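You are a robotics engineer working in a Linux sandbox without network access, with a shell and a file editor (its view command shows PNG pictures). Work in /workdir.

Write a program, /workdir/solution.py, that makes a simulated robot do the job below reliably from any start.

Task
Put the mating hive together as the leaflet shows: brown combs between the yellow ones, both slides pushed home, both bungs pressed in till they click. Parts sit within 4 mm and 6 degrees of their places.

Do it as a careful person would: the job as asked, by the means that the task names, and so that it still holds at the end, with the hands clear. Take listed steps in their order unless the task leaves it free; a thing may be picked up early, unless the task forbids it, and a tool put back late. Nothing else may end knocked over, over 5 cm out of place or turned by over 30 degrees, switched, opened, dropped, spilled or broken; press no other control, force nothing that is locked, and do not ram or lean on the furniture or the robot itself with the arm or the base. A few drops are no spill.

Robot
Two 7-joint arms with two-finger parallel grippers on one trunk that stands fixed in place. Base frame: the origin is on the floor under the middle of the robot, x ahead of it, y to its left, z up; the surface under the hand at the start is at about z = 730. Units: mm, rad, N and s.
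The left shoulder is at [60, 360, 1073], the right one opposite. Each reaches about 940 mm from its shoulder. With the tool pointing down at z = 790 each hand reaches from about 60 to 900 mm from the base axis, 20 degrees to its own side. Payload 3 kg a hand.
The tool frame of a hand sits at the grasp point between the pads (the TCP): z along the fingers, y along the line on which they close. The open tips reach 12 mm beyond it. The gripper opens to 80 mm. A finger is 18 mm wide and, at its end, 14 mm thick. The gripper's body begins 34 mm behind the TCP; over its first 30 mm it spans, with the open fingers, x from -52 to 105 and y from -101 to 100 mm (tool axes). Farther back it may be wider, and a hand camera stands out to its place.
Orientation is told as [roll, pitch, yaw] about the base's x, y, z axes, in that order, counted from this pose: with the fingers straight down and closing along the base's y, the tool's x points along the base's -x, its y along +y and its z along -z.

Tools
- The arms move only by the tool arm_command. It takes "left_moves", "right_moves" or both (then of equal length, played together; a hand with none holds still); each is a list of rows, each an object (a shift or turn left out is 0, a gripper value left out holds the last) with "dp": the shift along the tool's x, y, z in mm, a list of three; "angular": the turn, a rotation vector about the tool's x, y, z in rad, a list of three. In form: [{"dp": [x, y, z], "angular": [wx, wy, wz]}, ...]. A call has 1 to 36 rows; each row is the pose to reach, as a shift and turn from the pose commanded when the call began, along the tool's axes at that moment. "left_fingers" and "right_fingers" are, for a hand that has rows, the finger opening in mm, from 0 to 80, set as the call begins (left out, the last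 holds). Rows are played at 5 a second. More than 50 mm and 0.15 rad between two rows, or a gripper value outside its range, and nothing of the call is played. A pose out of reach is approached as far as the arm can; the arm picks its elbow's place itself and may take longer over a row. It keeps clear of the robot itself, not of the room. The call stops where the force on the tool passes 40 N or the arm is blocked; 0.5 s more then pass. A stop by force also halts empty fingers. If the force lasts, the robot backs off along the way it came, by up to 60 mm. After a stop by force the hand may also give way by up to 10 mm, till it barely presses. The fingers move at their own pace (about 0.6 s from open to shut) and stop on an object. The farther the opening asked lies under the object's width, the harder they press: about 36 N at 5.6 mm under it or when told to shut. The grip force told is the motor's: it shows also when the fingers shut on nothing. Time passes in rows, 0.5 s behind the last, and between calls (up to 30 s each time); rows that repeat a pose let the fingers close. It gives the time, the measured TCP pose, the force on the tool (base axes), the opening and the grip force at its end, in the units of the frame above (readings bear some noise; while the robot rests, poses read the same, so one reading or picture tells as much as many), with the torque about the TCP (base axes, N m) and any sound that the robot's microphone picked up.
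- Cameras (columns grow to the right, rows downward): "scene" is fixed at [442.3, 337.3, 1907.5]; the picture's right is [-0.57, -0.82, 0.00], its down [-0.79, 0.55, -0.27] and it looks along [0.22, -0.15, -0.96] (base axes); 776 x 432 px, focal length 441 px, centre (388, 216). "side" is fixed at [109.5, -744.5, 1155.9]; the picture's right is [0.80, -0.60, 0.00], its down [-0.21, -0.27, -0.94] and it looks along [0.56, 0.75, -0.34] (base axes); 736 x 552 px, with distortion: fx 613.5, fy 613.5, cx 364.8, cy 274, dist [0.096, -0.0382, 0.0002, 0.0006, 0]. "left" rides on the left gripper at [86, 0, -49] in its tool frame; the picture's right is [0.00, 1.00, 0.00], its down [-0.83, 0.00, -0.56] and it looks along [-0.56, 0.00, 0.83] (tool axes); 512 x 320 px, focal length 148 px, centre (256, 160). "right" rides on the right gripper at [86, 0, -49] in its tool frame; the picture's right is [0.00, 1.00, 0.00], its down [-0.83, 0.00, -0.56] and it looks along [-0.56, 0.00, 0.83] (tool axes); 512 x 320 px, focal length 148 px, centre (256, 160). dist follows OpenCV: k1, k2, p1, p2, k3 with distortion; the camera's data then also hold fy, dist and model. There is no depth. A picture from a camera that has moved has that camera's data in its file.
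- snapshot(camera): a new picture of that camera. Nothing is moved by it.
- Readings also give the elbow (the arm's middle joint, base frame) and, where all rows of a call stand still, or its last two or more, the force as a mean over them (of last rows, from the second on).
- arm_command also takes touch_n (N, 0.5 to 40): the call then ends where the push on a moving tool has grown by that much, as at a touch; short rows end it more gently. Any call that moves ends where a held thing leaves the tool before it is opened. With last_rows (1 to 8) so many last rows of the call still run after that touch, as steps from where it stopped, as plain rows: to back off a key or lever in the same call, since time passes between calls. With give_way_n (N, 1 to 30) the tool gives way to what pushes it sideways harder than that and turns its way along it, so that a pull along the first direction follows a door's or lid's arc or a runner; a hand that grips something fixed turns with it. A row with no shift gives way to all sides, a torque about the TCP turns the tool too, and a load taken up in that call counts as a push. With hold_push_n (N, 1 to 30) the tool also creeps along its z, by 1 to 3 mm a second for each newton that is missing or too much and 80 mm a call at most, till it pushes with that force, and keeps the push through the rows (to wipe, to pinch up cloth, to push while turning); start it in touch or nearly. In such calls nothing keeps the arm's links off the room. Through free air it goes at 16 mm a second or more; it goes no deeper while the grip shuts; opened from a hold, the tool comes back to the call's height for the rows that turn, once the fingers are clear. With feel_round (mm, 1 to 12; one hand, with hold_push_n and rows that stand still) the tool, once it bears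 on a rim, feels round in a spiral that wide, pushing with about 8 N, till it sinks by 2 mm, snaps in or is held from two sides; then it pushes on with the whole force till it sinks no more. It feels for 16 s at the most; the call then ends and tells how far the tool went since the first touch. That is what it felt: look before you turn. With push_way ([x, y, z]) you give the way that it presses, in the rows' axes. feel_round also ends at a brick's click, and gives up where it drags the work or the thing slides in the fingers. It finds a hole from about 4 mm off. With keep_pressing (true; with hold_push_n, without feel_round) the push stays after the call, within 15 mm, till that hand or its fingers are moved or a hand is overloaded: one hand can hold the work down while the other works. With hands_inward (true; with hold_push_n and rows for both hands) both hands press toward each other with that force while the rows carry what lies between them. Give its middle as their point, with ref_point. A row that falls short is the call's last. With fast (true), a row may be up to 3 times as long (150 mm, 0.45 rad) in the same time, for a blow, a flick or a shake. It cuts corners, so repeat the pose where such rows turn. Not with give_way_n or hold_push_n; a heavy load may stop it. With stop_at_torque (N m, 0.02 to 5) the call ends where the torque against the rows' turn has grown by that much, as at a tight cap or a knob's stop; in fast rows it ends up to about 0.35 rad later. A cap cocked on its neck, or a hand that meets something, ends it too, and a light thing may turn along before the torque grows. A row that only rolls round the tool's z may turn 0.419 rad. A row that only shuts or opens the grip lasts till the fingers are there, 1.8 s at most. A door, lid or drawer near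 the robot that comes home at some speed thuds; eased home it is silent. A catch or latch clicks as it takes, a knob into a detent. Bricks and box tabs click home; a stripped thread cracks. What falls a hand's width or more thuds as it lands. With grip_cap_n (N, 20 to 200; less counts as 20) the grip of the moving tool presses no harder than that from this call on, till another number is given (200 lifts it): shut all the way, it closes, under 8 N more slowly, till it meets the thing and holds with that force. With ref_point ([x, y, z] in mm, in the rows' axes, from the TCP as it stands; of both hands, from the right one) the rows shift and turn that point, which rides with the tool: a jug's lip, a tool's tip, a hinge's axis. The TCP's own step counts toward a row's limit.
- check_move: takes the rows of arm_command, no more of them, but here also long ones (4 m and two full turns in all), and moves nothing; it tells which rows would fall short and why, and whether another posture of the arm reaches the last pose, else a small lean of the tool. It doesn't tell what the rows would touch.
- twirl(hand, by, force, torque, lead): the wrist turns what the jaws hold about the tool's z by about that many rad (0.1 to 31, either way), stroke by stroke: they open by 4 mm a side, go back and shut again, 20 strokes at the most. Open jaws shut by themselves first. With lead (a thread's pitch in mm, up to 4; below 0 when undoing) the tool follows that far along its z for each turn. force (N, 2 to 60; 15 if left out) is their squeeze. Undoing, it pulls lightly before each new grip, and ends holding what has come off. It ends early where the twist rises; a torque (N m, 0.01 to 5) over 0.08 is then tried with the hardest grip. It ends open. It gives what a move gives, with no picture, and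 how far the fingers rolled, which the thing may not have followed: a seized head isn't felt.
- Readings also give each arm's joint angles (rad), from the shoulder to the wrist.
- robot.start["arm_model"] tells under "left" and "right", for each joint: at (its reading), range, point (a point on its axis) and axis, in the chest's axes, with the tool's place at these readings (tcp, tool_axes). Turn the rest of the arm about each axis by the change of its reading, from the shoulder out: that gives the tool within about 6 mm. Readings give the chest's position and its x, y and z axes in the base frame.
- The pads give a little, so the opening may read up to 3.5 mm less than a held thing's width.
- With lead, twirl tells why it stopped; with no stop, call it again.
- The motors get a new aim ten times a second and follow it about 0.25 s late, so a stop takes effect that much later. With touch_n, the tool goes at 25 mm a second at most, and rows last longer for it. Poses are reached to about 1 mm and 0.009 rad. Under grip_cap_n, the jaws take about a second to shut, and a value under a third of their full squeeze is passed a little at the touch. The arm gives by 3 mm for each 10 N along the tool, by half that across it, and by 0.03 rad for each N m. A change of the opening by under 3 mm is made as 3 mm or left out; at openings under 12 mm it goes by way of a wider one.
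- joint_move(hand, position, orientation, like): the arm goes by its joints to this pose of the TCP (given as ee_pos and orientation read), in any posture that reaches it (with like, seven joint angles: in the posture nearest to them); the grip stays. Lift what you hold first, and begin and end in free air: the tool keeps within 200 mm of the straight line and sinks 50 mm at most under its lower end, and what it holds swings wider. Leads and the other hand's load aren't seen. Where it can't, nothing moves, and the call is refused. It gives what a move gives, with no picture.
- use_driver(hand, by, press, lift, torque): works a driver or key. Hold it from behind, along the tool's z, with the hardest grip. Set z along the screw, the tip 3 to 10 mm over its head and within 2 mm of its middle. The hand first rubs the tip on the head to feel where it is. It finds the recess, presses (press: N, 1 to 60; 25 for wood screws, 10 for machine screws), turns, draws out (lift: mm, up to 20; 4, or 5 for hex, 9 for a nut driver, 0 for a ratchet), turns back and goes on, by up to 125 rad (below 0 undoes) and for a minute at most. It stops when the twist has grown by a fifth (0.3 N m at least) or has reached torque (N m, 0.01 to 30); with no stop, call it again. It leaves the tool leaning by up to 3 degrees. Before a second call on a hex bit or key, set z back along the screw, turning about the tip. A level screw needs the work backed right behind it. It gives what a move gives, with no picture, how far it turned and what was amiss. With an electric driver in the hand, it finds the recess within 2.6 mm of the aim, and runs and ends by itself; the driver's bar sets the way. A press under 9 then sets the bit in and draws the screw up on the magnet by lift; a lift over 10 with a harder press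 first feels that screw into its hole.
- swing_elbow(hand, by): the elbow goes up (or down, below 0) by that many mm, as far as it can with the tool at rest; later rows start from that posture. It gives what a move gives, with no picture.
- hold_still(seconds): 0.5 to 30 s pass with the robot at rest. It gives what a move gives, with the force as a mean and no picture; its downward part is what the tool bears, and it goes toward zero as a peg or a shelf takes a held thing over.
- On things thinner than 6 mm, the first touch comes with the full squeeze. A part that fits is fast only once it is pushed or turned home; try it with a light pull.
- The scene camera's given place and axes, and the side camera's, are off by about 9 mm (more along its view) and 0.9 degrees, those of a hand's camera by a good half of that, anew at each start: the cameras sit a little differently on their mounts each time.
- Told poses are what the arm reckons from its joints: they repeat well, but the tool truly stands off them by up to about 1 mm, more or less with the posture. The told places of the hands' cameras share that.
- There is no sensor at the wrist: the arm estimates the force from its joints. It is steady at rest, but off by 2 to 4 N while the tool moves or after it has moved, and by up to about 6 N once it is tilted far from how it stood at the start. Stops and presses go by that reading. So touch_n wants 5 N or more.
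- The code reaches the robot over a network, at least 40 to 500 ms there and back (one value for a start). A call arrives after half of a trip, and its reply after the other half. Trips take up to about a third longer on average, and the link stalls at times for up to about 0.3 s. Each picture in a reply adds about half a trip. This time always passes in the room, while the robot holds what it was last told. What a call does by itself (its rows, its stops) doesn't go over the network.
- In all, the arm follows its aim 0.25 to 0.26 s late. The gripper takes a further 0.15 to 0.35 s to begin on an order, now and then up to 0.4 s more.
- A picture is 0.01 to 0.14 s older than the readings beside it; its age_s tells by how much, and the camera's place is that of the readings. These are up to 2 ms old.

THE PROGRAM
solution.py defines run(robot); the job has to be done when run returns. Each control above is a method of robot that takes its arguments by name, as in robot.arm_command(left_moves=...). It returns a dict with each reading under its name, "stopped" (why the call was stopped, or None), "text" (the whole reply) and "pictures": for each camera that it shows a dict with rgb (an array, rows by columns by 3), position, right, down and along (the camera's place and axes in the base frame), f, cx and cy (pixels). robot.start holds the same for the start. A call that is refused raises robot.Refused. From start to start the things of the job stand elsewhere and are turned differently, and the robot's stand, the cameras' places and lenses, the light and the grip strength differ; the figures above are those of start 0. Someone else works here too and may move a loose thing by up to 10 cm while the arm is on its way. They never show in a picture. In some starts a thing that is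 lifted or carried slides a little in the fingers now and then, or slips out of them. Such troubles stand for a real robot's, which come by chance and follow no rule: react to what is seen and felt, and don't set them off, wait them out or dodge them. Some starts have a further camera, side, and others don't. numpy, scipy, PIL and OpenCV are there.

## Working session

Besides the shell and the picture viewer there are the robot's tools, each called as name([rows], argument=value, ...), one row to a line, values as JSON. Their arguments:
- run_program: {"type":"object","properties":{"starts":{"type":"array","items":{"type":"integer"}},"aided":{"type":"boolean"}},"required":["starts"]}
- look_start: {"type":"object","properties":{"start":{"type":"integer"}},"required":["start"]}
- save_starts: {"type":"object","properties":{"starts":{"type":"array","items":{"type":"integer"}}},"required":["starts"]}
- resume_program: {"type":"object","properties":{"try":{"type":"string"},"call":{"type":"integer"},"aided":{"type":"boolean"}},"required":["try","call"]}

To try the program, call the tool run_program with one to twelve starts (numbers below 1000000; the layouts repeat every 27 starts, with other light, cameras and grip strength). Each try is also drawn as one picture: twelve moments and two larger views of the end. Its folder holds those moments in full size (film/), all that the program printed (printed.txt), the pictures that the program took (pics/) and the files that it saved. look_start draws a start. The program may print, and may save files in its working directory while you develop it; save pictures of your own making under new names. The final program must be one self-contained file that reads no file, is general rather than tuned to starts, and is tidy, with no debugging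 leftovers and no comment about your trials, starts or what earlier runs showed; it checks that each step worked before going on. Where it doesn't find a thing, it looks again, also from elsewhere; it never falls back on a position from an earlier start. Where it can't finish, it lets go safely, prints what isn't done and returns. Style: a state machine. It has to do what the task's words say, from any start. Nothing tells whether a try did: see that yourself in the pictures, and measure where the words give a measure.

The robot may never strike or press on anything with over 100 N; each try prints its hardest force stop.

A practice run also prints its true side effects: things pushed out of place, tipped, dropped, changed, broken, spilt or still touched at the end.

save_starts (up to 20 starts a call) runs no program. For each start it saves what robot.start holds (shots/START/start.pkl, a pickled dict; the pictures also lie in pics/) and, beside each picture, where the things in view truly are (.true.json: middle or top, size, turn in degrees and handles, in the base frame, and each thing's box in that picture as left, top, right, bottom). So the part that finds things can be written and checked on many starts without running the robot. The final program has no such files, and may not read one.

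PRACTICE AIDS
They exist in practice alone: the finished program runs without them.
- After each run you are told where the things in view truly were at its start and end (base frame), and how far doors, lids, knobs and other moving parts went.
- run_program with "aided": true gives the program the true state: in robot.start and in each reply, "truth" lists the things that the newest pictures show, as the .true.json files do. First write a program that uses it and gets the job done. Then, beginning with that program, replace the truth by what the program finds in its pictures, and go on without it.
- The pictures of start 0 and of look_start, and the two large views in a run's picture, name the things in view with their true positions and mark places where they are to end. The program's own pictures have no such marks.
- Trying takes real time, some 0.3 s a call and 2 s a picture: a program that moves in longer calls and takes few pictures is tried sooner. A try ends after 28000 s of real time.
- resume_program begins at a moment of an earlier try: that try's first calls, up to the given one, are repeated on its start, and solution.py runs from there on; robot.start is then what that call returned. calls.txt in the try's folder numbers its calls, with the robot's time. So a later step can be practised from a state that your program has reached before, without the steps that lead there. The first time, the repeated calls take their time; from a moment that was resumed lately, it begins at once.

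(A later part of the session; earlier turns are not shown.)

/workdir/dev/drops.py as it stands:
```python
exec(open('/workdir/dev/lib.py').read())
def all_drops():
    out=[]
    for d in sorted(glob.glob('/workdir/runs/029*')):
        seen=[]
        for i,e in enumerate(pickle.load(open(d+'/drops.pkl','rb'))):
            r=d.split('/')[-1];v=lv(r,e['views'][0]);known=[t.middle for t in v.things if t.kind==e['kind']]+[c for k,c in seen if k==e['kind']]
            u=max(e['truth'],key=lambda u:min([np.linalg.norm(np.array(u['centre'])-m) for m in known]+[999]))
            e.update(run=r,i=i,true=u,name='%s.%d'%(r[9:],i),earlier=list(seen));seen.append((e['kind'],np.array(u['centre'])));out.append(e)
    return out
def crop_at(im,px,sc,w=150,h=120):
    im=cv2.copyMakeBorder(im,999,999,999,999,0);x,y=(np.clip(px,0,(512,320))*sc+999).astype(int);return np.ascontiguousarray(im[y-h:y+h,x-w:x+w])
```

```bash
cd /workdir && sed -n 290,540p src/f_plan.py; cat src/g_bench.py
```

```text
            for place in group:
                pose = place.at()
                if place.host or apply(pose, self.thing.shape.corners)[:, 0].min() > BENCH_EDGE and self.way_free(place):
                    options = self.takes(pose, endings)[:4]
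                    rated.append((next((cost for cost, hand, grip in options if self.can_take(hand, grip, pose)), 9), place))
            yield from (place for cost, place in sorted(rated, key=lambda pair: pair[0]) if cost < 1.8)

    def relay(self, places):
        """A transfer to a place from which the thing can be taken on, or None."""
        beginnings = list(self.beginnings())
        for place in itertools.islice(self.rests(places), 60 if beginnings else 0):
            for _, hand, grip in self.puts(place, beginnings)[:6]:
                if self.can_put(hand, grip, place):
                    return Transfer(self.thing, hand, grip, place)
        return None

    def push(self, place):
        """The easiest way to push the thing home in that place, or None."""
        seat = place.host.pose @ shift(*place.pose[:3, 3])
        start = shift(*(max(place.miss(self.thing.pose)[0], 0) + 9) * place.host.pose[:3, :3] @ place.outward) @ seat
        rated = [(cost + effort(hand, seat @ poke, above(start @ poke, 45)), hand, poke)
                 for hand in HANDS for poke, cost in POKES[self.thing.kind]]
        for cost, hand, poke in sorted(rated, key=lambda option: option[0]):
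            if (cost < np.inf and shaft_clear(hand, start @ poke, 0, self.others + [self.thing])
                    and hand_clear(hand, seat @ poke, 0, self.others)):
                return Push(self.thing, hand, inverse(place.host.pose) @ seat @ poke)
        return None

    def find(self, places):
        """The next move that brings the thing toward one of these places, or None."""
        last_resort = self.rescue if self.thing.kind in RESCUES else self.pull
        return self.direct(places) or self.relay(places) or last_resort(places)

    def rescue(self, places):
        """A move toward setting the thing up again when the usual grips don't serve as it lies, or None."""
        rescuer = Planner(self.thing, self.others + self.members, fallen=True)
        rests = list(itertools.islice(self.rests(places), 36 * any(rescuer.beginnings())))
        if self.thing.kind == "gate":  # It can also be stood on its foot, and left to tip onto its back.
            rests = [place for rest in rests for place in (rest, Place(None, leaned(rest.pose, TOPPLING_LEAN), leaning=True))]
        return rescuer.direct(rests) or rescuer.relay(rests)

    def pull(self, places):
        """How to press on the ridge of a roof that is out of reach and slide it nearer, or None."""
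        pose, pulls = self.thing.pose, []
        hand = "left" if pose[1, 3] > 0 else "right"
        shoulder = np.array([60, 360 * SIDE[hand], TABLE])
        for along in (0, -70, 70, -120, 120) if self.thing.kind == "roof" and any(self.endings(places)) else ():
            point = apply(pose, [along, 0, self.thing.shape.high[2]])
            heading = np.degrees(np.arctan2(*(point - shoulder)[1::-1]))
            presses = (pinch(*point + 4 * UP, heading, tilt) for tilt in (0, 10, 20, 30, 38, 45))
            press = next((press for press in presses if effort(hand, press, shift(z=HOVER) @ press) < 1
                          and shaft_clear(hand, press, 0, self.others + [self.thing])), None)
            for angle in () if press is None else (0, 30, -30, 60, -60):
                step, moved = apply(turn("z", heading + angle), [-20, 0, 0]), pose
                for count in range(1, 9):
                    moved = towed(moved, along, step)
                    if not (shape_clear(self.thing.shape, moved, self.others, 12)
                            and hand_clear(hand, shift(*count * step) @ press, 0, self.others + self.copies(moved))):
                        break
                    pulls.append((count + abs(along) / 60, moved, Pull(self.thing, hand, press, count * step)))
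        for _, moved, pull in sorted(pulls, key=lambda option: option[0]):
            if self.direct(places, moved) and self.direct(places, shift(x=15) @ moved):
                return pull
        return min(pulls, key=lambda option: np.linalg.norm(option[1][:3, 3] - shoulder), default=[None])[-1]


def towed(pose, along, step, gyration=140.0):
    """Where a thing slides to when a point on its x axis is moved by that step."""
    forward, sideways, _ = pose[:3, :3].T @ step
    share = sideways / (along ** 2 + gyration ** 2)
    return pose @ shift(forward, share * gyration ** 2) @ turn("z", np.degrees(share * along))


def leaned(pose, lean):
    """The pose of a gate that has the same bottom edge on the bench and leans backward by that angle."""
    return on_table(*apply(pose, [2, 0, 0])[:2], yaw_of(pose @ turn("z", 90)) - 90) @ turn("y", lean) @ shift(x=-2)


def route(hand, start, end, opening, things, load=None):
    """A path up from start, across and down to end that is clear, for a load (in the tool's frame) too."""
    def free(tool):
        return ((load is None or shape_clear(load.shape, tool @ load.pose, things, 8)
                 and apply(tool @ load.pose, load.shape.corners)[:, 2].min() > TABLE + 5)
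                and Posture(hand, tool).stretch < FULL_STRETCH + 2 and hand_clear(hand, tool, opening, things, 8))

    level = max(start[2, 3], end[2, 3])
    for rise in range(0, 260, 20):
        ends = [within_reach(hand, shift(z=level + rise - pose[2, 3]) @ pose) for pose in (start, end)]
        line = [ends[0]] + sweep(hand, *ends)
        for bulge in (0, 45, 90)[:1 + 2 * (len(line) > 6)]:
            path = [shift(x=-bulge * np.sin(np.pi * k / (len(line) - 1))) @ tool for k, tool in enumerate(line)]
            if all(free(path[k]) for k in np.argsort(np.arange(len(path)) * 0.618 % 1)):
                return path + [end]
    return None


def awkwardness(x, y, yaw, step):
    """How badly the body stands for that step.  The slides need room in front of it, the rest wants it near."""
    depth = x - (815 if step.kind in ("floor", "gate") else 730)
    return (depth / 45) ** 2 + ((y + 15) / 60) ** 2 + (wrap(yaw + 90) / 20) ** 2


class Stands:
    """Where on the bench the body can be slid to, and by which way."""

    GRID = np.stack(np.meshgrid(np.arange(700, 1001, 10), np.arange(-260, 201, 10), np.arange(-180, 180, 5), indexing="ij"), -1)

    def __init__(self, body, things):
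        self.body, self.planner, self.nodes = body, Planner(body, things), self.GRID.reshape(-1, 3)
        self.room = self._room()
        toll = 1 + (np.maximum(24 - self.room, 0) / 6) ** 3 + np.maximum(self.nodes[:, 0] - 890, 0) / 15
        index, links = np.arange(len(self.nodes)).reshape(self.GRID.shape[:3]), []
        for step in list(itertools.product((-1, 0, 1), repeat=3))[:13]:
            a, b = index.ravel(), np.roll(index, step, (0, 1, 2)).ravel()
            near = (abs(self.nodes[a, :2] - self.nodes[b, :2]) <= 10).all(1)
            links.append(np.c_[a, b, np.linalg.norm(step) * (toll[a] + toll[b]) / 2][near])
        a, b, length = np.vstack(links).T
        self.here = np.r_[body.pose[:2, 3], yaw_of(body.pose)]
        start = np.argmin(np.hypot(*(self.nodes[:, :2] - self.here[:2]).T) + abs(wrap(self.nodes[:, 2] - self.here[2])))
        graph = csr_matrix((length, (a.astype(int), b.astype(int))), shape=(len(toll), len(toll)))
        self.cost, self.previous = dijkstra(graph, False, start, return_predecessors=True)

    def _room(self):
        """For each stand, the distance between the body's outline and the nearest other thing."""
        def cells(points):
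            return np.clip((points[..., :2] - (400, -800)) / 2, 0, 799).round().astype(np.int32)

        free = np.ones((800, 800), np.uint8)
        for thing in self.planner.others:
            cv2.fillConvexPoly(free, cv2.convexHull(cells(apply(thing.pose, thing.shape.corners))), 0)
        distance = 2 * (cv2.distanceTransform(free, cv2.DIST_L2, 5) - cv2.distanceTransform(1 - free, cv2.DIST_L2, 5))
        outline = np.vstack([apply(member.pose, member.shape.edge_points[::3]) for member in self.planner.copies(np.eye(4))])
        outline = outline[(outline[:, 2] < 20) & ((abs(outline[:, :2]) > (135, 68)).any(1))]
        room = np.zeros(self.GRID.shape[:3])
        for k, yaw in enumerate(self.GRID[0, 0, :, 2]):
            where = cells(self.GRID[:, :, k, None, :2] + apply(turn("z", yaw), outline)[:, :2])
            room[:, :, k] = distance[where[..., 1], where[..., 0]].min(-1)
        return room.ravel()

    def suits(self, node, step, part, direct):
        """Whether the step can be done with the body there, or a little off that stand."""
        for slack in ((3, 0, 0), (-3, 3, 0), (-3, -3, 0)):
            copies = self.planner.copies(on_table(*self.nodes[node] + slack))
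            things = self.planner.others + copies
            if any(copy.kind == "floor" and not Planner(copy, things).push(leaflet()[0].places(copies[0])[0]) for copy in copies):
                return False
            mover, places = Planner(part, things), step.places(next(copy for copy in copies if copy.kind == step.host))
            if part not in self.planner.members and not (mover.direct(places) if direct else mover.find(places)):
                return False
        return True

    def better(self, step, part, gain=-np.inf):
        """The first drag toward a stand that suits the step and is by that gain less awkward, or None."""
        rating = awkwardness(*self.nodes.T, step)
        allowed = (self.room > 9) & (self.cost > 0) & (abs(self.nodes[:, 2] + 90) <= 20) & (rating < awkwardness(*self.here, step) - gain)
        goals = np.flatnonzero(allowed)
        goals = goals[np.argsort((rating + self.cost / 40 + np.maximum(20 - self.room, 0) / 10)[goals])]
        goal = next(itertools.chain((node for node in goals[:900] if self.suits(node, step, part, True)),
                                    (node for node in goals[:900:23] if self.suits(node, step, part, False))), None)
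        return None if goal is None else self._drag(self._path(goal))

    def _path(self, node):
        nodes = [node]
        while self.previous[nodes[-1]] >= 0:
            nodes.append(self.previous[nodes[-1]])
        stands = np.vstack([self.here] + [self.nodes[k] for k in (nodes[:-1] or nodes)[::-1]])
        stands[:, 2] = np.unwrap(stands[:, 2], period=360)
        for _ in range(3):
            stands[1:-1] = (stands[:-2] + stands[1:-1] + stands[2:]) / 3
        return [on_table(*stand) for stand in stands]

    def _drag(self, path):
        """The grip that takes the body farthest along the path."""
        planner, rated = self.planner, []
        for _, hand, grip in planner.takes(path[0]):
            strains = list(itertools.takewhile(lambda strain: strain < 1.3, (effort(hand, pose @ grip.pose) for pose in path)))
            if len(strains) > 1:
                rated.append((grip.cost + max(strains) - len(strains) - 3 * (len(strains) == len(path)), len(strains), hand, grip))
        for _, count, hand, grip in sorted(rated, key=lambda option: option[0]):
            if (planner.can_take(hand, grip, path[0]) and planner.can_take(hand, grip, path[count - 1])
                    and all(hand_clear(hand, pose @ grip.pose, grip.width, planner.others, 5) for pose in path[:count:2])):
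                return Transfer(self.body, hand, grip, Place(None, path[count - 1]), path[1:count])
        return None


# ---------------------------------------------------------------- the leaflet

class Step:
    """One part's place in the hive, and how far the work on it has come."""

    def __init__(self, name, kind, seat, way, *catches, host="body", outward=UP):
        self.name, self.kind, self.seat, self.way, self.catches = name, kind, seat, way, catches
        self.host, self.outward = host, outward
        self.thing, self.done, self.clicked = None, False, False
        self.plans = self.pushes = self.setbacks = 0

    def places(self, host):
        turns = {"floor": (0,), "gate": (0,), "bung": range(0, 360, 30)}.get(self.kind, (0, 180))
        return [Place(host, self.seat @ turn("z", angle), self.way, self.catches, self.outward) for angle in turns]

    def place(self):
        """The place that the step's part is nearest to."""
        return min(self.places(self.thing.host), key=lambda place: apart(place.at(), self.thing.pose)[1])

    def misses(self):
        """How far the part is out of its place, to the side of it, and turned from it."""
        if not (self.thing and self.thing.host and self.thing.host.kind == self.host):
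            return np.inf, np.inf, np.inf
        place, pose = self.place(), self.thing.pose
        out, aside = place.miss(pose)
        return out, np.linalg.norm(aside), lean_of(pose) if self.kind == "bung" else apart(place.at(), pose)[1]

    def entered(self):
        """Whether the part only wants a push."""
        out, aside, angle = self.misses()
        return self.kind in POKES and out < self.catches[-1][0] + 3 and aside < 5 and angle < 12

    def accept(self):
        """Notes the step as done.  All but the crown board is held in place more exactly than it can be measured."""
        self.done = True
        if self.kind != "crown":
            self.thing.pose = self.place().at()

    def seated(self, slack=0.0):
        """Whether the part is in its place; a bung must have clicked, or be right down after the hardest pushes."""
        out, aside, angle = self.misses()
        if self.kind == "bung":
            return (self.clicked or self.pushes > 2 and out < 1.2) and max(abs(out), aside) < 5
        return (-4 < out - slack < (1.8 if self.kind == "floor" else 3.0) and angle < 5.5
                and aside - slack < (2.2 if self.kind == "crown" else 3.3))


def leaflet():
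    return ([Step("floor slide", "floor", shift(0, -69, 8.7), [(0, -134, 25), 134, 70, 14], (128, 119), outward=(0, -1, 0)),
             Step("entrance slide", "gate", shift(-139, 0, 16.5), [(-10, 0, 66), 62, 0], (53, 47)),
             Step("queen grid", "grid", shift(GROOVE, 0, 17), [120, 0], (94, 87)),
             Step("feeder", "feeder", shift(95.5, 0, 17), [120, 0], (108, 90))]
            + [Step(f"brown comb {k}", "comb", shift(NOTCHES[k], 0, 29), [108, 0], (14, 2)) for k in (2, 1, 3)]
            + [Step("yellow frame by the grid", "foundation", shift(NOTCHES[4], 0, 29), [108, 7.5], (14, 8)),
               Step("yellow frame by the entrance", "foundation", shift(NOTCHES[0], 0, 29), [108, 11.5], (14, 12)),
               Step("crown board", "crown", shift(0, 0, 125), [20, 0], (3, 2))]
            + [Step(f"bung {k + 1}", "bung", shift(x, 0, 0), [22, 0], (7, 5), host="crown") for k, x in enumerate(HOLES)]
            + [Step("roof", "roof", shift(0, 0, 111.5), [52, 0], (22, 17), (14, 9))])


# ----------------------------------------------------------------- the bench

# How a part may have slid or swung between the pads, in the tool's frame.
SLIPS = ([shift(x, 0, z) for x, z in ((-4, 0), (4, 0), (-9, 0), (9, 0), (0, 5), (0, 10))]
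         + [shift(z=z) @ turn("y", angle) for angle in (-16, -7, 7, 16) for z in (0, 5)])


class Lost(Exception):
    """A thing isn't where it was thought to be."""

    def __init__(self, thing):
        super().__init__(f"the {thing.kind} isn't where it was")
        self.thing = thing


def jolts(pose):
    """Shifts by which a thing at that pose may have been knocked aside."""
    ways = [apply(turn("z", yaw_of(pose) + angle), [1, 0, 0]) for angle in (0, 90, 180, 270)]
    return [shift(*way * distance) for way in ways for distance in (8, 16)]


def in_fingers(thing):
    """The prior for a held thing: it can slide and turn only in the plane of the pads."""
    return stiffness(thing.pose, (3, 0.8, 3), (1, 3, 0.8))


def untouched(thing):
    """The prior for a thing that has hardly moved, so that a poor view can't undo a good one."""
    return stiffness(thing.pose, (0.4, 0.4, 0.05), (0.03, 0.03, 0.2))


def gripped(pose, grip):
    """The pose in the tool's frame that a thing at that pose takes when the jaws shut on it."""
    slack = untwist(pose @ grip.pose) * [1, 0, 1, 0, 1, 0]
    return twist(slack) @ inverse(grip.pose)


class Bench:
    """What is known of the things on the bench."""

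    def __init__(self):
        self.things = []

    def all(self, kind):
        return [thing for thing in self.things if thing.kind == kind]

    @property
    def standing(self):
        return [thing for thing in self.things if not thing.hand]

    @property
    def held(self):
        return next((thing for thing in self.things if thing.hand and not thing.host), None)

    def relocate(self, thing, pose):
        """Puts a thing at that pose; what it carries goes along."""
        moved = pose @ inverse(thing.pose)
        for member in family(thing, self.things):
            member.pose = moved @ member.pose

    def hand_over(self, thing, pose, hand=None, host=None):
        """Notes that a thing, with what it carries, is now at that pose in a hand, or on a host or the bench."""
        self.relocate(thing, pose)
        thing.host, thing.rests = host, False
        for member in family(thing, self.things):
            member.hand = hand

    def _fit(self, thing, views, spans, starts, prior, favour=0.0):
        """Takes the best of the fits from these starting poses; the first one is favoured by that much."""
        results = []
        for start in starts:
            self.relocate(thing, start)
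            fit({thing: prior(thing)}, views, self.things, spans)
            results.append((thing.match + thing.weakest + favour * (not results), thing.match, thing.weakest, thing.pose))
            thing.pose = start
        _, thing.match, thing.weakest, pose = max(results, key=lambda result: result[0])
        self.relocate(thing, pose)

    def measure(self, thing, views, spans=(6, 3, 2), guesses=(), favour=0.0):
        """Corrects the pose of a standing thing from these views; raises Lost if they don't show it."""
        before = thing.pose
        if thing.rests and lean_of(before) < 5:
            before = on_table(*before[:2, 3], yaw_of(before))
        self._fit(thing, views, spans, [before, *guesses], loose, favour)
        if thing.weakest < 0.5 and not thing.host:
            self._fit(thing, views, spans, [thing.pose] + [nudge @ thing.pose for nudge in jolts(thing.pose)], loose)
        plausible = thing.match > 0.45 and (thing.seen > 200 or max(apart(before, thing.pose)) < 2.5)
        least = (0.27 if thing.host else 0.33 if plausible else 0.39) - 0.07 * thing.false_alarms
        if thing.weakest < least or thing.match < 0.25 < thing.seen / 40:
            self.relocate(thing, before)
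            raise Lost(thing)
        moved = np.linalg.norm(thing.middle - apply(before, thing.shape.middle))
        if thing.grain > 3.2 and moved < 3 * thing.grain and not thing.host:
            self.relocate(thing, before)  # From afar, so small a change can't be told from the camera's own error.
        elif thing.rests:
            self._has_stayed(thing, views, before, untouched, 0.1)

    def _has_stayed(self, thing, views, before, prior, margin):
        """Gives up a new fit for one close to the pose before, unless the new one is by that margin better."""
        pose, match, weakest = thing.pose, thing.match, thing.weakest
        self._fit(thing, views, (2,), [before], prior)
        if (match - thing.match) / 2 + weakest - thing.weakest < margin:
            return True
        self.relocate(thing, pose)
        thing.match, thing.weakest = match, weakest
        return False

    def measure_held(self, thing, views, margin):
        """Corrects the pose of a thing between the fingers, if another one fits by that margin better."""
        before = thing.pose
        self._fit(thing, views, (5, 3, 2), [before], in_fingers)
        if thing.match < 0.6 or thing.weakest < 0.42:
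            first, score = thing.pose, thing.match + thing.weakest
            self._fit(thing, views, (4, 2), [slip @ before for slip in SLIPS], in_fingers)
            if thing.match + thing.weakest < score + 0.1:
                self._fit(thing, views, (2,), [first], in_fingers)
        if margin and self._has_stayed(thing, views, before, lambda _: stiffness(before, 0.5, 0.5), margin):
            self.relocate(thing, before)

    def locate(self, thing, views, spans=(6, 3, 2), place=None):
        """Measures a thing after what it stands on, trying it also all along the last of its way into that place."""
        if thing.host:
            self.locate(thing.host, views, spans)
        guesses = [place.at(place.outward * out) for out in (0, 5, 10, 15)] if place else []
        if place and thing.kind in FRAMES:  # One that is in line with its notches has dropped into them.
            thing.pose, guesses[0] = guesses[0], thing.pose
        if thing.kind == "gate" and not (thing.host or thing.rests):  # From afar, its tab may have been overlooked.
            guesses = [thing.pose @ about([0, 0, 37], turn(axis, 180)) for axis in "xyz"]
        # A small part's height shows poorly from above, so it takes a clearly better fit to overrule the expected one.
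        favour = 0.25 * bool(place and thing.kind not in ("floor", "crown"))
        self.measure(thing, views, (3, 2) if thing.host else spans, guesses, favour)

    def find_again(self, thing, views, radius, likely=()):
        """Searches these views for a lost thing: in the likely places, and within that radius of where it was."""
        finder = Finder(views, without(self.standing, *family(thing, self.things)))
        likely = [Thing(thing.kind, thing.pose, thing.rests, thing.host)] + [
            Thing(thing.kind, place.at(), not place.host and lean_of(place.pose) < 1, place.host) for place in likely]
        found = finder.best(likely, (5, 3, 2))
        if not (found and found.weakest > 0.5):
            found = max(found, finder.find(thing.kind, np.r_[thing.middle[:2], radius]), key=credit)
        if not found or found.weakest < 0.4:
            return False
        flips = FLIPS if thing.kind in ("rack", "block", "crown") else FLIPS[:1]
        pose = min((found.pose @ flip for flip in flips), key=lambda pose: apart(pose, thing.pose)[1])
        thing.false_alarms = thing.false_alarms + 1 if np.linalg.norm(found.middle - thing.middle) < 4 else 0
        self.relocate(thing, pose)
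        thing.rests, thing.host, thing.match, thing.weakest = found.rests, found.host, found.match, found.weakest
        return True
```

```bash
cd /workdir && cat src/h_job.py src/z_run.py
```

```text
# ---------------------------------------------------------- the state machine

# Poses of the left hand (x, y, z, yaw, tilt), mirrored for the right one: two rounds of the bench, and out of the way.
TOURS = ([(600, 300, 1080, 0, -15), (690, 170, 1060, -35, -5), (790, 300, 1050, 0, 3), (700, 400, 1050, -90, -15),
          (690, 500, 1060, 30, -8)],
         [(640, 110, 1040, 0, -12), (770, 130, 1050, -40, 12), (700, 280, 1040, 40, -10), (780, 430, 1050, 10, 5),
          (620, 450, 1040, -30, -18)])
PARKING = (490, 400, 1060, -50, 15)
PATIENCE = 8  # Setbacks in one step.
MOST_MOVES = 20  # Plans for one step.
TIME_LIMIT = 2400
NUDGES = np.array([(0, 0), (0, 0), (1, 0), (-1, 0), (0, 1), (0, -1), (1.5, 1.5), (-1.5, 1.5), (-1.5, -1.5), (1.5, -1.5)])
PLAY = {"floor": 2.0, "feeder": 1.5, "roof": 1.6}


def vantage(hand, x, y, z, yaw, tilt):
    return tool_pose(x, y * SIDE[hand], z, yaw * SIDE[hand], tilt)


class State(Enum):
    SURVEY = auto()
    CHOOSE = auto()
    PLAN = auto()
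    APPROACH = auto()
    GRIP = auto()
    DRAG = auto()
    PULL = auto()
    CARRY = auto()
    INSERT = auto()
    RELEASE = auto()
    PUSH = auto()
    CHECK = auto()
    REVIEW = auto()
    RECOVER = auto()
    SEARCH = auto()
    FINISH = auto()
    END = auto()


class Job:
    """Each state is a method of the same name that gives the next state."""

    def __init__(self, robot):
        self.arms, self.bench, self.steps = Arms(robot), Bench(), leaflet()
        self.step, self.move, self.origin, self.lost, self.likely = self.steps[0], None, None, None, []
        self.reviews, self.tours = ["crown", "roof", None], 0

    def run(self, state=State.SURVEY):
        while state is not State.END:
            try:
                state = getattr(self, state.name.lower())()
            except (Trouble, Lost, self.arms.robot.Refused) as setback:
                print(f"{self.step.name}: {setback}")
                self.step.setbacks += 1
                self.lost = getattr(setback, "thing", None)
                hopeless = self.step.setbacks > PATIENCE + 3 * bool(self.bench.held)
                state = State.END if state is State.FINISH else State.FINISH if hopeless else State.RECOVER

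    # Helpers

    def go(self, hand, end, opening, **options):
        """Takes a hand, with what it holds, to a pose by a clear route."""
        arms = self.arms
        load = self.bench.held if self.bench.held and self.bench.held.hand == hand else None
        if max(apart(arms.tool(hand), end)) < 1.5 and (load or abs(arms.opening(hand) - opening) < 3):
            return
        path = route(hand, arms.tool(hand), end, max(opening, arms.opening(hand)), self.bench.standing, load)
        if path is None:
            raise Trouble("no clear route")
        arms.travel(hand, *path, fingers=None if load else opening, **options)

    def park(self, hand):
        self.go(hand, vantage(hand, *PARKING), 80)
        if self.arms.wound_up(hand):
            self.arms.unwind(hand)

    def reach(self, hand, end, opening):
        """Takes an empty hand to its next work, with the other one out of the way."""
        self.park(OTHER[hand])
        if self.arms.wound_up(hand):
            self.park(hand)
        self.go(hand, end, opening)

    def rise(self, hand, height=HOVER):
        tool = self.arms.tool(hand)
        self.arms.travel(hand, above(tool, 2), above(tool, 25), within_reach(hand, above(tool, height)), pace=15)

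    def look(self):
        return [self.arms.snapshot(hand) for hand in HANDS]

    def tour(self):
        """Views of the whole bench from the free hands, from other places than the last time."""
        views, held = [], self.bench.held
        hands = without(HANDS, held and held.hand)
        for hand in hands:
            self.park(hand)
        if held:
            self.withdraw()
            self.go(held.hand, shift(z=40) @ vantage(held.hand, *PARKING), 0, pace=25, spin=5)
        for hand in hands:
            for spot in TOURS[self.tours % 2]:
                self.go(hand, vantage(hand, *spot), 80)
                views.append(self.arms.snapshot(hand))
            self.park(hand)
        self.tours += 1
        return views

    def circle(self, spot):
        """Views of one spot on the bench from all round it."""
        hand, views = "left" if spot[1] > 0 else "right", []
        for x, y, yaw, tilt in ((-40, 110, -30, -10), (90, 110, -20, -10), (90, -100, 10, -10), (-40, -100, 20, -10)):
            end = tool_pose(max(spot[0], 600) + x, spot[1] + y * SIDE[hand], TABLE + 225, yaw * SIDE[hand], tilt)
            self.reach(hand, within_reach(hand, end), 80)
            views.append(self.arms.snapshot(hand))
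        return views

    def holding(self, offset):
        """The tool pose that has the held thing at that offset from its place."""
        return self.move.place.at(offset) @ inverse(self.move.thing.pose)

    def watch(self, margin=0.22):
        """Measures the thing in hand and its host in the same pictures; gives how far out of its place it is."""
        thing, hand, _, place, _ = self.move
        views = self.look()
        self.bench.measure_held(thing, views, margin)
        if place.host:
            self.bench.measure(place.host, views, (5, 3, 2))
        return place.miss(self.arms.tool(hand) @ thing.pose)[0]

    def align(self, offset):
        for _ in range(3):
            self.arms.travel(self.move.hand, self.holding(offset), pace=5, touch_n=9)
            self.watch()
            if max(apart(self.arms.aims[self.move.hand], self.holding(offset))) < 0.8:
                break

    def thread(self, first, last, aside):
        """Takes the thing in hand past a catch, trying a little to each side if it snags."""
        thing, hand, _, place, _ = self.move
        level = thing.kind == "floor"  # Its thin edge is stroked down over the slot till it finds it.
        across, stroke = (np.array([UP, 0 * UP]), 2.5 * UP) if level else (np.eye(3)[:2], 0 * UP)
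        marks = ((first + 4, 1), (0.8 * first + 0.2 * last, 1), (0.2 * first + 0.8 * last, -1), (last, 0))
        for nudge in NUDGES[:4 if level else None] @ across * PLAY.get(thing.kind, 1.0):
            offsets = [place.outward * out + stroke * share + aside + nudge for out, share in marks]
            self.align(offsets[0])
            touched = self.arms.move(hand, *map(self.holding, offsets), pace=1.5, touch_n=8)
            if touched:
                self.check_grip()
                self.arms.travel(hand, shift(*place.host.pose[:3, :3] @ place.outward * 3) @ self.arms.tool(hand), pace=2)
            if self.watch(0.1 if touched else 0.22) < last + 2.5 and not touched:
                return
        raise Trouble("it doesn't go in")

    def check_grip(self):
        if self.arms.opening(self.move.hand) < self.move.grip.width / 2:
            raise Trouble("the fingers are empty")

    def withdraw(self):
        """Eases the thing in hand out of where it is."""
        thing, hand = self.move[:2]
        tool, way = self.arms.tool(hand), 22 * UP
        if thing.kind == "floor":
            slot = self.steps[0].places(self.bench.all("body")[0])[0]
            out, aside = slot.miss(tool @ thing.pose)
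            if -5 < out < 134 and np.linalg.norm(aside) < 7:
                way = slot.host.pose[:3, :3] @ slot.outward * (136 - out)
        self.arms.travel(hand, shift(*way) @ tool, pace=5)

    def let_go(self, thing, opening, host=None):
        hand = thing.hand
        self.bench.hand_over(thing, self.arms.tool(hand) @ thing.pose, host=host)
        self.arms.fingers(hand, opening)

    def next_step(self):
        return next((step for step in self.steps if not step.done), None)

    # States

    def survey(self):
        wanted, views = Counter(step.kind for step in self.steps) + Counter(["body"]), []
        for _ in range(3):
            views += self.tour()
            self.bench.things = identify(views[-20:])
            missing = wanted - Counter(thing.kind for thing in self.bench.things)
            if not missing:
                return State.CHOOSE
        print("Not found:", ", ".join(missing))
        return State.FINISH

    def choose(self):
        step = self.next_step()
        if self.reviews and self.reviews[0] == (step and step.kind):
            return State.REVIEW
        self.step = step or self.step
        return State.PLAN if step else State.FINISH

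    def plan(self):
        step, things = self.step, self.bench.things
        step.plans += 1
        if step.setbacks > PATIENCE or step.plans > MOST_MOVES or self.arms.reply["clock"] > TIME_LIMIT:
            return State.FINISH
        parts = [step.thing] if step.thing else without(self.bench.all(step.kind), *(other.thing for other in self.steps))
        body, places = self.bench.all("body")[0], step.places(self.bench.all(step.host)[0])
        planners = [Planner(part, things) for part in parts]
        ideas = [lambda: step.entered() and step.pushes < 3 and planners[0].push(step.place()),
                 lambda: step.kind == "grid" and Stands(body, things).better(step, parts[0], 1.5),
                 *(partial(planner.direct, places) for planner in planners),
                 lambda: step.entered() and planners[0].push(step.place()),
                 lambda: planners[0].find(places),
                 lambda: (step.entered() or not step.thing) and Stands(body, things).better(step, parts[0])]
        self.move = next(filter(None, (idea() for idea in ideas)), None)
        if self.move is None and max(step.misses()) < 7:
            print(f"{step.name}: it may be a little off its place, but can't be reached to mend that")
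            step.accept()
            return State.CHOOSE
        if self.move is None:
            step.setbacks += 2
            raise Trouble("no way to do it")
        return {Transfer: State.APPROACH, Pull: State.PULL, Push: State.PUSH}[type(self.move)]

    def approach(self):
        thing, hand, grip, _, _ = self.move
        planned = thing.pose
        self.reach(hand, above(planned @ grip.pose, HOVER), grip.opening)
        self.bench.locate(thing, self.look())
        return State.PLAN if max(apart(planned, thing.pose)) > 5 else State.GRIP

    def grip(self):
        thing, hand, grip, place, track = self.move
        arms = self.arms
        arms.travel(hand, above(thing.pose @ grip.pose, 28), pace=15)
        self.bench.locate(thing, [arms.snapshot(hand)], (4, 2))
        tool = thing.pose @ grip.pose
        if (arms.move(hand, above(tool, 28), above(tool, 2), tool, pace=3, touch_n=9)
                or abs(arms.fingers(hand, 0) - grip.width) > 4):
            thing.failed_grips.append((hand, grip))
            raise Trouble("the fingers didn't get hold of the part")
        if track:
            return State.DRAG
        self.origin = place if thing.host and thing.host.kind in ("body", "crown") else present_place(thing)
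        self.bench.hand_over(thing, gripped(inverse(arms.tool(hand)) @ thing.pose, grip), hand)
        return State.CARRY

    def drag(self):
        thing, hand, grip, _, track = self.move
        # Scraping over the bench would shake the floor slide out, so once that is in the body is lifted a little.
        lift, tools = shift(z=12 if self.steps[0].thing else 2), [pose @ grip.pose for pose in track]
        try:
            self.arms.travel(hand, lift @ self.arms.tool(hand), *(lift @ tool for tool in tools), pace=10, spin=2.5)
            self.arms.travel(hand, tools[-1], pace=3)
        finally:
            reached = self.arms.tool(hand) @ inverse(grip.pose)
            self.bench.relocate(thing, on_table(*reached[:2, 3], yaw_of(reached)))
        self.arms.fingers(hand, grip.opening)
        self.rise(hand)
        self.bench.measure(thing, self.look(), (10, 6, 3, 2))
        return State.PLAN

    def pull(self):
        thing, hand, press, way = self.move
        planned = thing.pose
        self.reach(hand, above(press, HOVER), 0)
        self.bench.measure(thing, self.look())
        if max(apart(planned, thing.pose)) > 5:
            return State.PLAN
        press = thing.pose @ inverse(planned) @ press
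        self.arms.travel(hand, press, pace=12)
        if not self.arms.move(hand, shift(z=-12) @ press, pace=1.2, touch_n=7):
            raise Lost(thing)
        start = self.arms.tool(hand)
        self.arms.move(hand, shift(*way) @ start, pace=6, hold_push_n=12, push_way=(start[:3, :3].T @ -UP).tolist())
        along = apply(inverse(thing.pose), press[:3, 3])[0]
        before = thing.pose
        for _ in range(8):
            thing.pose = towed(thing.pose, along, (self.arms.tool(hand) - start)[:3, 3] / 8)
        self.rise(hand)
        self.bench.measure(thing, self.look(), (12, 6, 3, 2), [between(before, thing.pose, share) for share in (0, 0.5)])
        return State.PLAN

    def carry(self):
        thing, hand, grip, place, _ = self.move
        self.withdraw()
        self.go(hand, self.holding(place.way[0]), grip.width, pace=25, spin=5)
        return State.INSERT

    def insert(self):
        thing, hand, grip, place, _ = self.move
        arms, end = self.arms, place.way[-1] @ place.outward
        out = self.watch(margin=0)
        if place.catches:
            before = place.outward * (place.catches[0][0] + 4)
            arms.travel(hand, *map(self.holding, [*place.way[:-1][:2], before]), pace=5, touch_n=9)
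        for first, out in place.catches:
            # The roof has to pass the crown board, which may lie a little off the body, before it meets the body.
            crown = thing.kind == "roof" and first > 15 and next(step for step in self.steps if step.kind == "crown")
            self.thread(first, out, crown.place().miss(crown.thing.pose)[1] if crown else 0)
        if out > end + 9:
            arms.travel(hand, self.holding(place.outward * (end + 6)), pace=5, touch_n=10)
        firm = thing.kind == "gate" and bool(place.host)
        arms.move(hand, self.holding(place.outward * (end or (-8 if firm else -1.5))), pace=1.2, touch_n=16 if firm else 7)
        self.check_grip()
        return State.RELEASE

    def release(self):
        thing, hand, grip, place, _ = self.move
        self.let_go(thing, letting_go(thing, grip, place), place.host)
        if not place.host:
            thing.pose = leaned(place.pose, 90) if place.leaning else place.pose
            thing.rests = place.leaning or place is not self.origin or lean_of(place.pose) < 1
        elif place.host.kind == self.step.host:
            self.step.thing, self.step.pushes = thing, 0
        self.rise(hand, 45)
        return State.PLAN if self.step.entered() else State.CHECK

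    def push(self):
        thing, hand, poke = self.move
        step, arms, place = self.step, self.arms, self.step.place()

        def tool(out):
            return place.host.pose @ shift(*place.outward * out) @ poke

        self.reach(hand, above(tool(max(step.misses()[0], 0) + 9), 45), 0)
        self.bench.locate(thing, self.look(), place=place)
        if step.seated():
            step.accept()
            return State.CHOOSE
        if not step.entered():
            raise Trouble("it isn't in its way in")
        start, clicks = tool(max(step.misses()[0], 0) + 9), arms.clicks
        step.pushes += 1
        arms.travel(hand, above(start, 45), above(start, 2), start, pace=5, touch_n=9)
        if thing.kind == "floor":
            arms.move(hand, tool(-3), pace=2, touch_n=12)
        else:
            for depth, pace in ((5, 2), (10, 2), (15, 2), (20, 2), (30, 1 + step.pushes * 2)):
                if arms.move(hand, tool(-depth), pace=pace) or arms.clicks > clicks:
                    break
            step.clicked |= arms.clicks > clicks
        arms.travel(hand, tool(9), above(tool(9), 45), pace=8, fingers=None)
        thing.pose = place.host.pose @ place.pose
        return State.CHECK

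    def check(self):
        thing, step = self.move.thing, self.step
        if not (thing.host and thing.host.kind == step.host):
            self.bench.locate(thing, self.look(), (8, 5, 3, 2))
            return State.PLAN
        views = self.look()
        self.bench.locate(thing, views, place=step.place())
        if not step.seated():
            self.rise(self.move.hand, 50)
            self.bench.locate(thing, views + self.look(), place=step.place())
        if not step.seated():
            raise Trouble("it isn't home")
        step.accept()
        return State.CHOOSE

    def review(self):
        """Looks over all that is done before it is covered, and at the end."""
        body = self.bench.all("body")[0]
        covered = {"crown": (), "roof": ("grid", "feeder", "comb", "foundation"),
                   None: ("grid", "feeder", "comb", "foundation", "crown", "bung")}[self.reviews.pop(0)]
        x, y, _ = apply(body.pose, [0, -25 - 20 * len(covered) / 4, 0])
        hand = "left" if y > 20 else "right"
        self.reach(hand, within_reach(hand, tool_pose(x, y, TABLE + 235, yaw_of(body.pose) + 90, 5)), 80)
        views = self.look()
        for step in self.steps:
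            if step.done and step.kind not in covered:
                self.bench.locate(step.thing, views, place=step.place())
                if step.seated(0.7):
                    step.accept()
                else:
                    step.done, step.pushes = False, 0
        return State.CHOOSE

    def recover(self):
        arms, held = self.arms, self.bench.held
        self.likely = []
        if held and arms.fingers(held.hand, 0) < self.move.grip.width / 2:
            self.let_go(held, 30)
            self.lost, self.likely = held, [self.origin, self.move.place]
        elif held and not self.lost and (self.step.setbacks % 2 == 0 or self.step.setbacks > PATIENCE):
            held.failed_grips.append((held.hand, self.move.grip))
            self.move = self.move._replace(place=self.origin)
        for hand in without(HANDS, self.bench.held and self.bench.held.hand):
            if arms.tool(hand)[2, 3] < TABLE + 230:
                if isinstance(self.move, Transfer) and 2 < arms.opening(hand) < self.move.grip.opening - 3:
                    arms.fingers(hand, min(arms.opening(hand) + 8, self.move.grip.opening))
                self.rise(hand)
        if self.bench.held and arms.wound_up(held.hand):
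            self.withdraw()
            self.rise(held.hand, max(TABLE + 300 - arms.tool(held.hand)[2, 3], 30))
            arms.unwind(held.hand)
        if self.bench.held:
            return State.SEARCH if self.lost else State.CARRY
        return State.SEARCH if self.lost or self.step.setbacks % 2 == 0 else State.CHOOSE

    def search(self):
        """Looks for a lost thing from here; failing that, looks at everything again from all round."""
        lost, bench = self.lost, self.bench
        if not (lost and bench.find_again(lost, self.look(), 170, self.likely) and lost.weakest > 0.5):
            views = self.tour()
            for thing in [thing for thing in bench.standing if not thing.host and thing is not lost]:
                try:
                    bench.measure(thing, nearest_views(views, thing, 5))
                except Lost:
                    bench.find_again(thing, views, 170)
            if lost and not bench.find_again(lost, views, 400, self.likely):
                raise Lost(lost)
        for step in self.steps:
            step.done = step.done and step.seated(0.7)
        return State.CARRY if bench.held else State.CHOOSE

    def finish(self):
        for step in self.steps:
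            if not step.done:
                print("Not done:", step.name)
        held = self.bench.held
        if held:
            hand, tool = held.hand, self.arms.tool(held.hand)
            lowest = apply(tool @ held.pose, held.shape.corners)[:, 2].min()
            self.arms.move(hand, shift(z=TABLE - lowest) @ tool, pace=4, touch_n=7)
            self.let_go(held, self.move.grip.opening)
            self.rise(hand)
        for hand in HANDS:
            self.park(hand)
        return State.END


def run(robot):
    Job(robot).run()
```

```bash
cd /workdir && cat mk2 dev/tp dev/tr dev/th dev/dbg2.py dev/p4.py; cat dev/t_find.py dev/t_resc.py dev/t_hunt.py
```

```text
#!/bin/bash
# ./mk2 "dict(resume=('runs/016_start0',80),stop='feeder')"
cd /workdir; (cat src/[a-y]*.py; echo; echo "CFG=${1:-dict()}"; cat dev/dbg2.py) > solution.py; python -m py_compile solution.py
#!/bin/bash
export OMP_NUM_THREADS=1 OPENBLAS_NUM_THREADS=1; cd /workdir; L=${1:-"list(range(27))"}
python dev/t_plan.py "$L[::2]" > /tmp/a & python dev/t_plan.py "$L[1::2]" > /tmp/b; wait; cat /tmp/a /tmp/b | sort -n
#!/bin/bash
cd /workdir; export OMP_NUM_THREADS=1; (python dev/t_resc.py 0 $1 >/tmp/h0 2>&1 & python dev/t_resc.py 1 $1 >/tmp/h1 2>&1; wait); sort -k2,2 -k1,1 /tmp/h0 /tmp/h1
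#!/bin/bash
cd /workdir; export OMP_NUM_THREADS=1; (python dev/t_hunt.py 0 $1 >/tmp/h0 2>&1 & python dev/t_hunt.py 1 $1 >/tmp/h1 2>&1; wait); sort -k2,2 -k1,1 /tmp/h0 /tmp/h1

# ---- development harness
import re,sys,pickle,time,json,os,traceback
KIND={'hive body':'body','floor slide':'floor','entrance slide':'gate','queen grid':'grid','syrup feeder':'feeder','foundation frame':'foundation','comb frame':'comb','crown board':'crown','hive roof':'roof','cork bung':'bung','slotted block':'block','frame rack':'rack'}
class D: n=0;log=[];truth=[];job=None;clock=0;base=0;last={}
def fmt(T): return '(%.1f %.1f %.1f y%.1f l%.1f)'%(*T[:3,3],yaw_of(T),lean_of(T))
def freeze(things): return [(t.kind,t.pose,t.rests,things.index(t.host) if t.host in things else None,t.hand) for t in things]
def thaw(L):
    th=[Thing(k,p,r) for k,p,r,_,_ in L]
    for t,e in zip(th,L): t.host=None if e[3] is None else th[e[3]];t.hand=e[4]
    return th
class Spy:
    def __init__(s,robot): s.r=robot;s.start=robot.start;s.Refused=robot.Refused
    def __getattr__(s,name):
        def call(**k):
            if D.n>CFG.get('calls',1300) or D.clock>2800 or time.process_time()>2000: raise SystemError('WATCHDOG')
            D.n+=1;r=getattr(s.r,name)(**k);D.clock=r.get('clock',D.clock)
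            L=r.get('truth');L=L['things'] if isinstance(L,dict) else L
            if name=='snapshot' and L:
                if D.last.get('n')!=D.n-1:D.truth=[]
                D.truth+=[t for t in L if t not in D.truth];D.last['n']=D.n
            if name=='arm_command':
                h='left' if 'left_moves' in k else 'right'
                ex=[l[:170] for l in r['text'].splitlines() if not l.startswith(('stops so far','left_','right_','clock','chest','left j','right j')) and l.strip()];ex=[re.sub('the force on the tool changed by as much.*','TOUCH',l) for l in ex]
                o={a:b for a,b in k.items() if 'moves' not in a and a!='push_way'}
                print('     #%d %.0fs %s %dr %s %s F%s op%.1f'%(D.n,D.clock,h[0],len(k[h+'_moves']),o or '',r[h+'_ee_pos'],r[h+'_wrist_force'],r[h+'_opening']),ex or '','q%.1f,%.1f'%tuple(r[h+'_joint angles'][0:3:2]) if abs(r[h+'_joint angles'][2])>1 else '')
            elif name!='snapshot':print('     #%d NOTE'%D.n,name,r[k['hand']+'_joint angles'],r['stopped'])
            return r
        return call
_snap=Arms.snapshot
def snapshot(self,camera):
    v=_snap(self,camera)
    e=dict(camera=camera,told=v.told,f=v.f,centre=v.centre,tools=v.tools,openings=v.openings,rgb=v.raw,mounts=dict(v.mounts),clock=D.clock,call=D.n,truth=list(D.truth),things=freeze(D.job.bench.things))
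    os.makedirs('views',exist_ok=True);pickle.dump(e,open('views/%d.pkl'%D.n,'wb'));v.n=D.n
    return v
Arms.snapshot=snapshot
_vi=View.__init__
def vi(self,camera,picture,*a):
    _vi(self,camera,picture,*a);self.raw=picture['rgb']
View.__init__=vi
def versus(t,pose):
    m=apply(pose,t.shape.middle);c=[u for u in D.truth if KIND.get(u['name'])==t.kind]
    if not c:return ''
    u=min(c,key=lambda u:np.linalg.norm(m-u['centre']))
    return 'err%s yaw%d/%d tilt%d'%((m-u['centre']).round(1),yaw_of(pose),u['yaw'],u['tilt'])
def spy_measure(name):
    f=getattr(Bench,name)
    def measure(self,t,views,*a,**k):
        b=t.pose
        try: return f(self,t,views,*a,**k)
        finally:
            d=apply(t.pose,t.shape.middle)-apply(b,t.shape.middle)
            print('   see v%s %s%s m%.2f w%.2f n%d g%.1f d%s %.1fdeg %s'%([v.n for v in views][-2:],t.kind,'(held)'*bool(t.hand),t.match,t.weakest,t.seen,t.grain,d.round(1),apart(b,t.pose)[1],versus(t,views[0].place(t))))
    setattr(Bench,name,measure)
spy_measure('measure');spy_measure('measure_held')
def wrap_state(st):
    f=getattr(Job,st.name.lower())
    def g(self):
        D.tr=getattr(D,'tr',0)+1
        if D.tr>900 or self.step.setbacks>CFG.get('sb',4): raise SystemError('WATCHDOG')
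        print('%s [%s] #%d %.0fs cpu%.0f'%(st.name,self.step.name,D.n,D.clock,time.process_time()))
        if st is State.PLAN or st is State.CHOOSE:
            th=self.bench.things;os.makedirs('state',exist_ok=True)
            pickle.dump(dict(things=freeze(th),steps=[(th.index(s.thing) if s.thing in th else None,s.done) for s in self.steps],clicked=[s.clicked for s in self.steps],reviews=list(self.reviews),mounts=dict(self.arms.mounts)),open('state/%d.pkl'%D.n,'wb'))
            if st is State.PLAN and CFG.get('stop')==self.step.name and self.next_step() is self.step:return State.END
        if st is State.RECOVER:
            self.arms.snapshot('scene');D.truth=D.truth[:];print('   TRUE',[(KIND.get(u['name']),u['centre'],u['yaw'],u['tilt']) for u in D.truth if KIND.get(u['name'],'') in(self.step.kind,self.lost and self.lost.kind)])
        r=f(self)
        if st is State.PLAN and isinstance(self.move,Transfer):
            m=self.move;print('   plan',m.thing.kind,m.hand,fmt(m.thing.pose),'->',fmt(m.place.at()),'grip',m.grip.pose[:3,3].round(),'tilt %.0f'%(180-lean_of(m.place.at()@m.grip.pose)))
        if st is State.SEARCH and self.lost:print('   found',self.lost.kind,fmt(self.lost.pose),'m%.2f w%.2f'%(self.lost.match,self.lost.weakest),versus(self.lost,self.lost.pose))
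        if st is State.SURVEY:
            for t in self.bench.things:print('   ',t.kind,fmt(t.pose),'m%.2f w%.2f p%.2f'%(t.match,t.weakest,t.paint),versus(t,t.pose))
        return r
    setattr(Job,st.name.lower(),g)
for _s in State:
    if _s is not State.END:wrap_state(_s)
_sd=Step.seated
def seated(self,*a):
    r=_sd(self,*a);print('   miss %s out %.1f aside %.1f deg %.1f'%(self.kind,*self.misses()),r);return r
Step.seated=seated
def run(robot):
    sys.stdout=open('log.txt','w',buffering=1);np.set_printoptions(suppress=True,linewidth=200)
    job=D.job=Job(Spy(robot));state=State.SURVEY
    if CFG.get('resume') and robot.start['clock']>1:
        d,n=CFG['resume'];D.n=n;S=pickle.load(open('/workdir/%s/state/%d.pkl'%(d,n),'rb'))
        th=job.bench.things=thaw(S['things']);job.arms.mounts.update(S['mounts']);state=State.CHOOSE
        for s,(i,done),c in zip(job.steps,S['steps'],S.get('clicked',[True]*13)):s.thing=None if i is None else th[i];s.done=done;s.clicked=c and s.thing is not None
        job.reviews=S.get('reviews',job.reviews)
    try: job.run(state)
    except Exception: print(traceback.format_exc())

# ---- experiment: drop every part on its way, look at where it lands
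import random
_carry=Job.carry;_choose=Job.choose
def choose(self):
    self.reviews=[]
    for s in self.steps:
        if s.kind in('floor','roof'): s.done=True
    return _choose(self)
def carry(self):
    thing,hand,grip,place,_=self.move;arms=self.arms
    if thing.kind in('crown',) or not place.host: return _carry(self)
    self.withdraw()
    path=route(hand,arms.tool(hand),self.holding(place.way[0]),grip.width,self.bench.standing,thing)
    rows=paced(arms.aims[hand],path,25,5);k=min(random.randint(5,18),len(rows)-2)
    arms.play(hand,rows[:k-1]);arms.play(hand,rows[k-1:k+2],fingers=min(grip.width+25,80))
    spot=apply(arms.tool(hand)@thing.pose,thing.shape.middle);was=arms.tool(hand)@thing.pose
    self.bench.things.remove(thing);self.step.done=True;thing.hand=None
    if arms.tool(hand)[2,3]<TABLE+230:self.rise(hand)
    arms.snapshot('scene');L=[u for u in D.truth if KIND.get(u['name'])==thing.kind]
    V=self.look()
    try:V+=self.circle(spot)
    except Trouble as e:print('circle',e)
    s=arms.snapshot('scene')
    print('DROP',thing.kind,k,len(rows),spot.round(),[v.n for v in V],[(u['centre'],u['yaw'],u['tilt']) for u in L])
    DR.append(dict(kind=thing.kind,k=k,was=was,views=[v.n for v in V],scene=s.n,truth=L));pickle.dump(DR,open('drops.pkl','wb'))
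    return State.CHOOSE
DR=[];Job.carry=carry;Job.choose=choose
def search(self):
    self.step.done=True;return State.CHOOSE
Job.search=search
exec(open('/workdir/dev/lib.py').read())
def err(t,TR):
    return min((round(float(np.linalg.norm(t.middle-u.middle)),1),round(float(min(apart(t.pose,u.pose@f)[1] for f in([np.eye(4)] if t.kind in('body','floor','gate') else [np.eye(4),HALF_TURN]))))*(t.kind!='bung')) for u in TR if u.kind==t.kind) if any(u.kind==t.kind for u in TR) else (0,0)
for d in sys.argv[1:]:
    s=int(d.split('start')[1]);V=load_views(d+'/views.pkl')[:10];TR=truth(s);t0=time.time();K=identify(V)
    print(s,len(K),' '.join('%s%s%.2f/%.2f'%(t.kind[:4],'!%s'%(err(t,TR),) if err(t,TR)[0]>2.5 or err(t,TR)[1]>2 else ':',t.match,t.paint) for t in K if 0<t.match<.5 or err(t,TR)[0]>2.5 or err(t,TR)[1]>2),round(time.time()-t0),flush=True)
# offline: plan the way back from each dropped pose
exec(open('/workdir/dev/drops.py').read())
np.set_printoptions(precision=0,suppress=True,linewidth=200)
good=pickle.load(open('/workdir/dev/good.pkl','rb'));part=int(sys.argv[1]);only=sys.argv[2].split(',') if len(sys.argv)>2 else None
def chain(t,things,places):
    out=[]
    for _ in range(5):
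        m=Planner(t,things).find(places)
        if m is None: return out+['NONE(%d)'%(len(list(Planner(t,things,True).beginnings())) if t.kind in RESCUES else -1)]
        out.append('%s w%.0f t%.0f>%.0f l%.0f'%(m.hand[0],m.grip.width,180-lean_of(t.pose@m.grip.pose),180-lean_of(m.place.at()@m.grip.pose),lean_of(m.place.at())))
        if m.place in places: return out+['DONE']
        t.pose=leaned(m.place.pose,90) if m.place.leaning else m.place.at();t.host=m.place.host
    return out+['LOOP']
if __name__=='__main__':
  for n,e in enumerate([e for e in all_drops() if e['name'] in good and (not only or e['kind'] in only or e['name'] in only)]):
    if n%2!=part: continue
    things=[t for t in lv(e['run'],e['views'][0]).things if t.kind!='floor'];t=Thing(e['kind'],good[e['name']]);things.append(t)
    if t.kind=='bung': t.pose=min((t.pose@turn('z',a) for a in range(0,180,2)),key=lambda p:abs(p[2,1]))
    step=next(s for s in leaflet() if s.kind==t.kind);host=next(u for u in things if u.kind==step.host)
    t0=time.time();c=chain(t,things,step.places(host))
    print(e['name'].ljust(5),e['kind'][:5].ljust(5),np.array(e['true']['centre']),e['true']['tilt'],'%.0fs'%(time.time()-t0),' | '.join(c),flush=True)
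exec(open('/workdir/dev/drops.py').read())
np.set_printoptions(precision=0,suppress=True,linewidth=200)
part=int(sys.argv[1]);only=sys.argv[2].split(',') if len(sys.argv)>2 else None
good=pickle.load(open('/workdir/dev/good.pkl','rb')) if os.path.exists('/workdir/dev/good.pkl') else {}
E=[e for e in all_drops() if e['true']['centre'][2]>700 and e['true']['centre'][0]>500]
for n,e in enumerate([e for e in E if not only or e['kind'] in only or e['name'] in only]):
    if n%2!=part: continue
    V=[lv(e['run'],k) for k in e['views']]
    known=V[0].things+[Thing(o['kind'],good[o['name']]) for o in E if o['run']==e['run'] and o['i']<e['i'] and o['name'] in good]
    likely=[]
    if e['kind'] in FRAMES:
        rack=next(t for t in known if t.kind=='rack');free=[rack.pose@s for s in RACK_SLOTS if all(np.linalg.norm((rack.pose@s-t.pose)[:3,3])>10 for t in known if t.kind in FRAMES)];likely=free
    t0=time.time();H=Hunt(e['kind'],V,known);R=H.find(e['was'],200,likely);c=np.array(e['true']['centre'])
    ok=lambda t:np.linalg.norm(t.middle-c)<6 and abs(lean_of(t.pose)-e['true']['tilt'])<8
    r,t=R[0];k=[i for i,(_,u) in enumerate(R) if ok(u)]
    print(e['name'].ljust(5),e['kind'][:5].ljust(5),'OK ' if ok(t) else 'BAD',k[:1],'%.0fs r%.2f m%.2f w%.2f p%.2f n%d'%(time.time()-t0,r,t.match,t.weakest,t.paint,t.seen),t.middle-c,'%d/%d'%(lean_of(t.pose),e['true']['tilt']),'' if ok(t) or not k else 'r%.2f m%.2f w%.2f p%.2f'%(R[k[0]][0],R[k[0]][1].match,R[k[0]][1].weakest,R[k[0]][1].paint),flush=True)
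    pickle.dump((t.pose,ok(t),R[k[0]][1].pose if k else None),open('/tmp/hunt_%s.pkl'%e['name'],'wb'))
```

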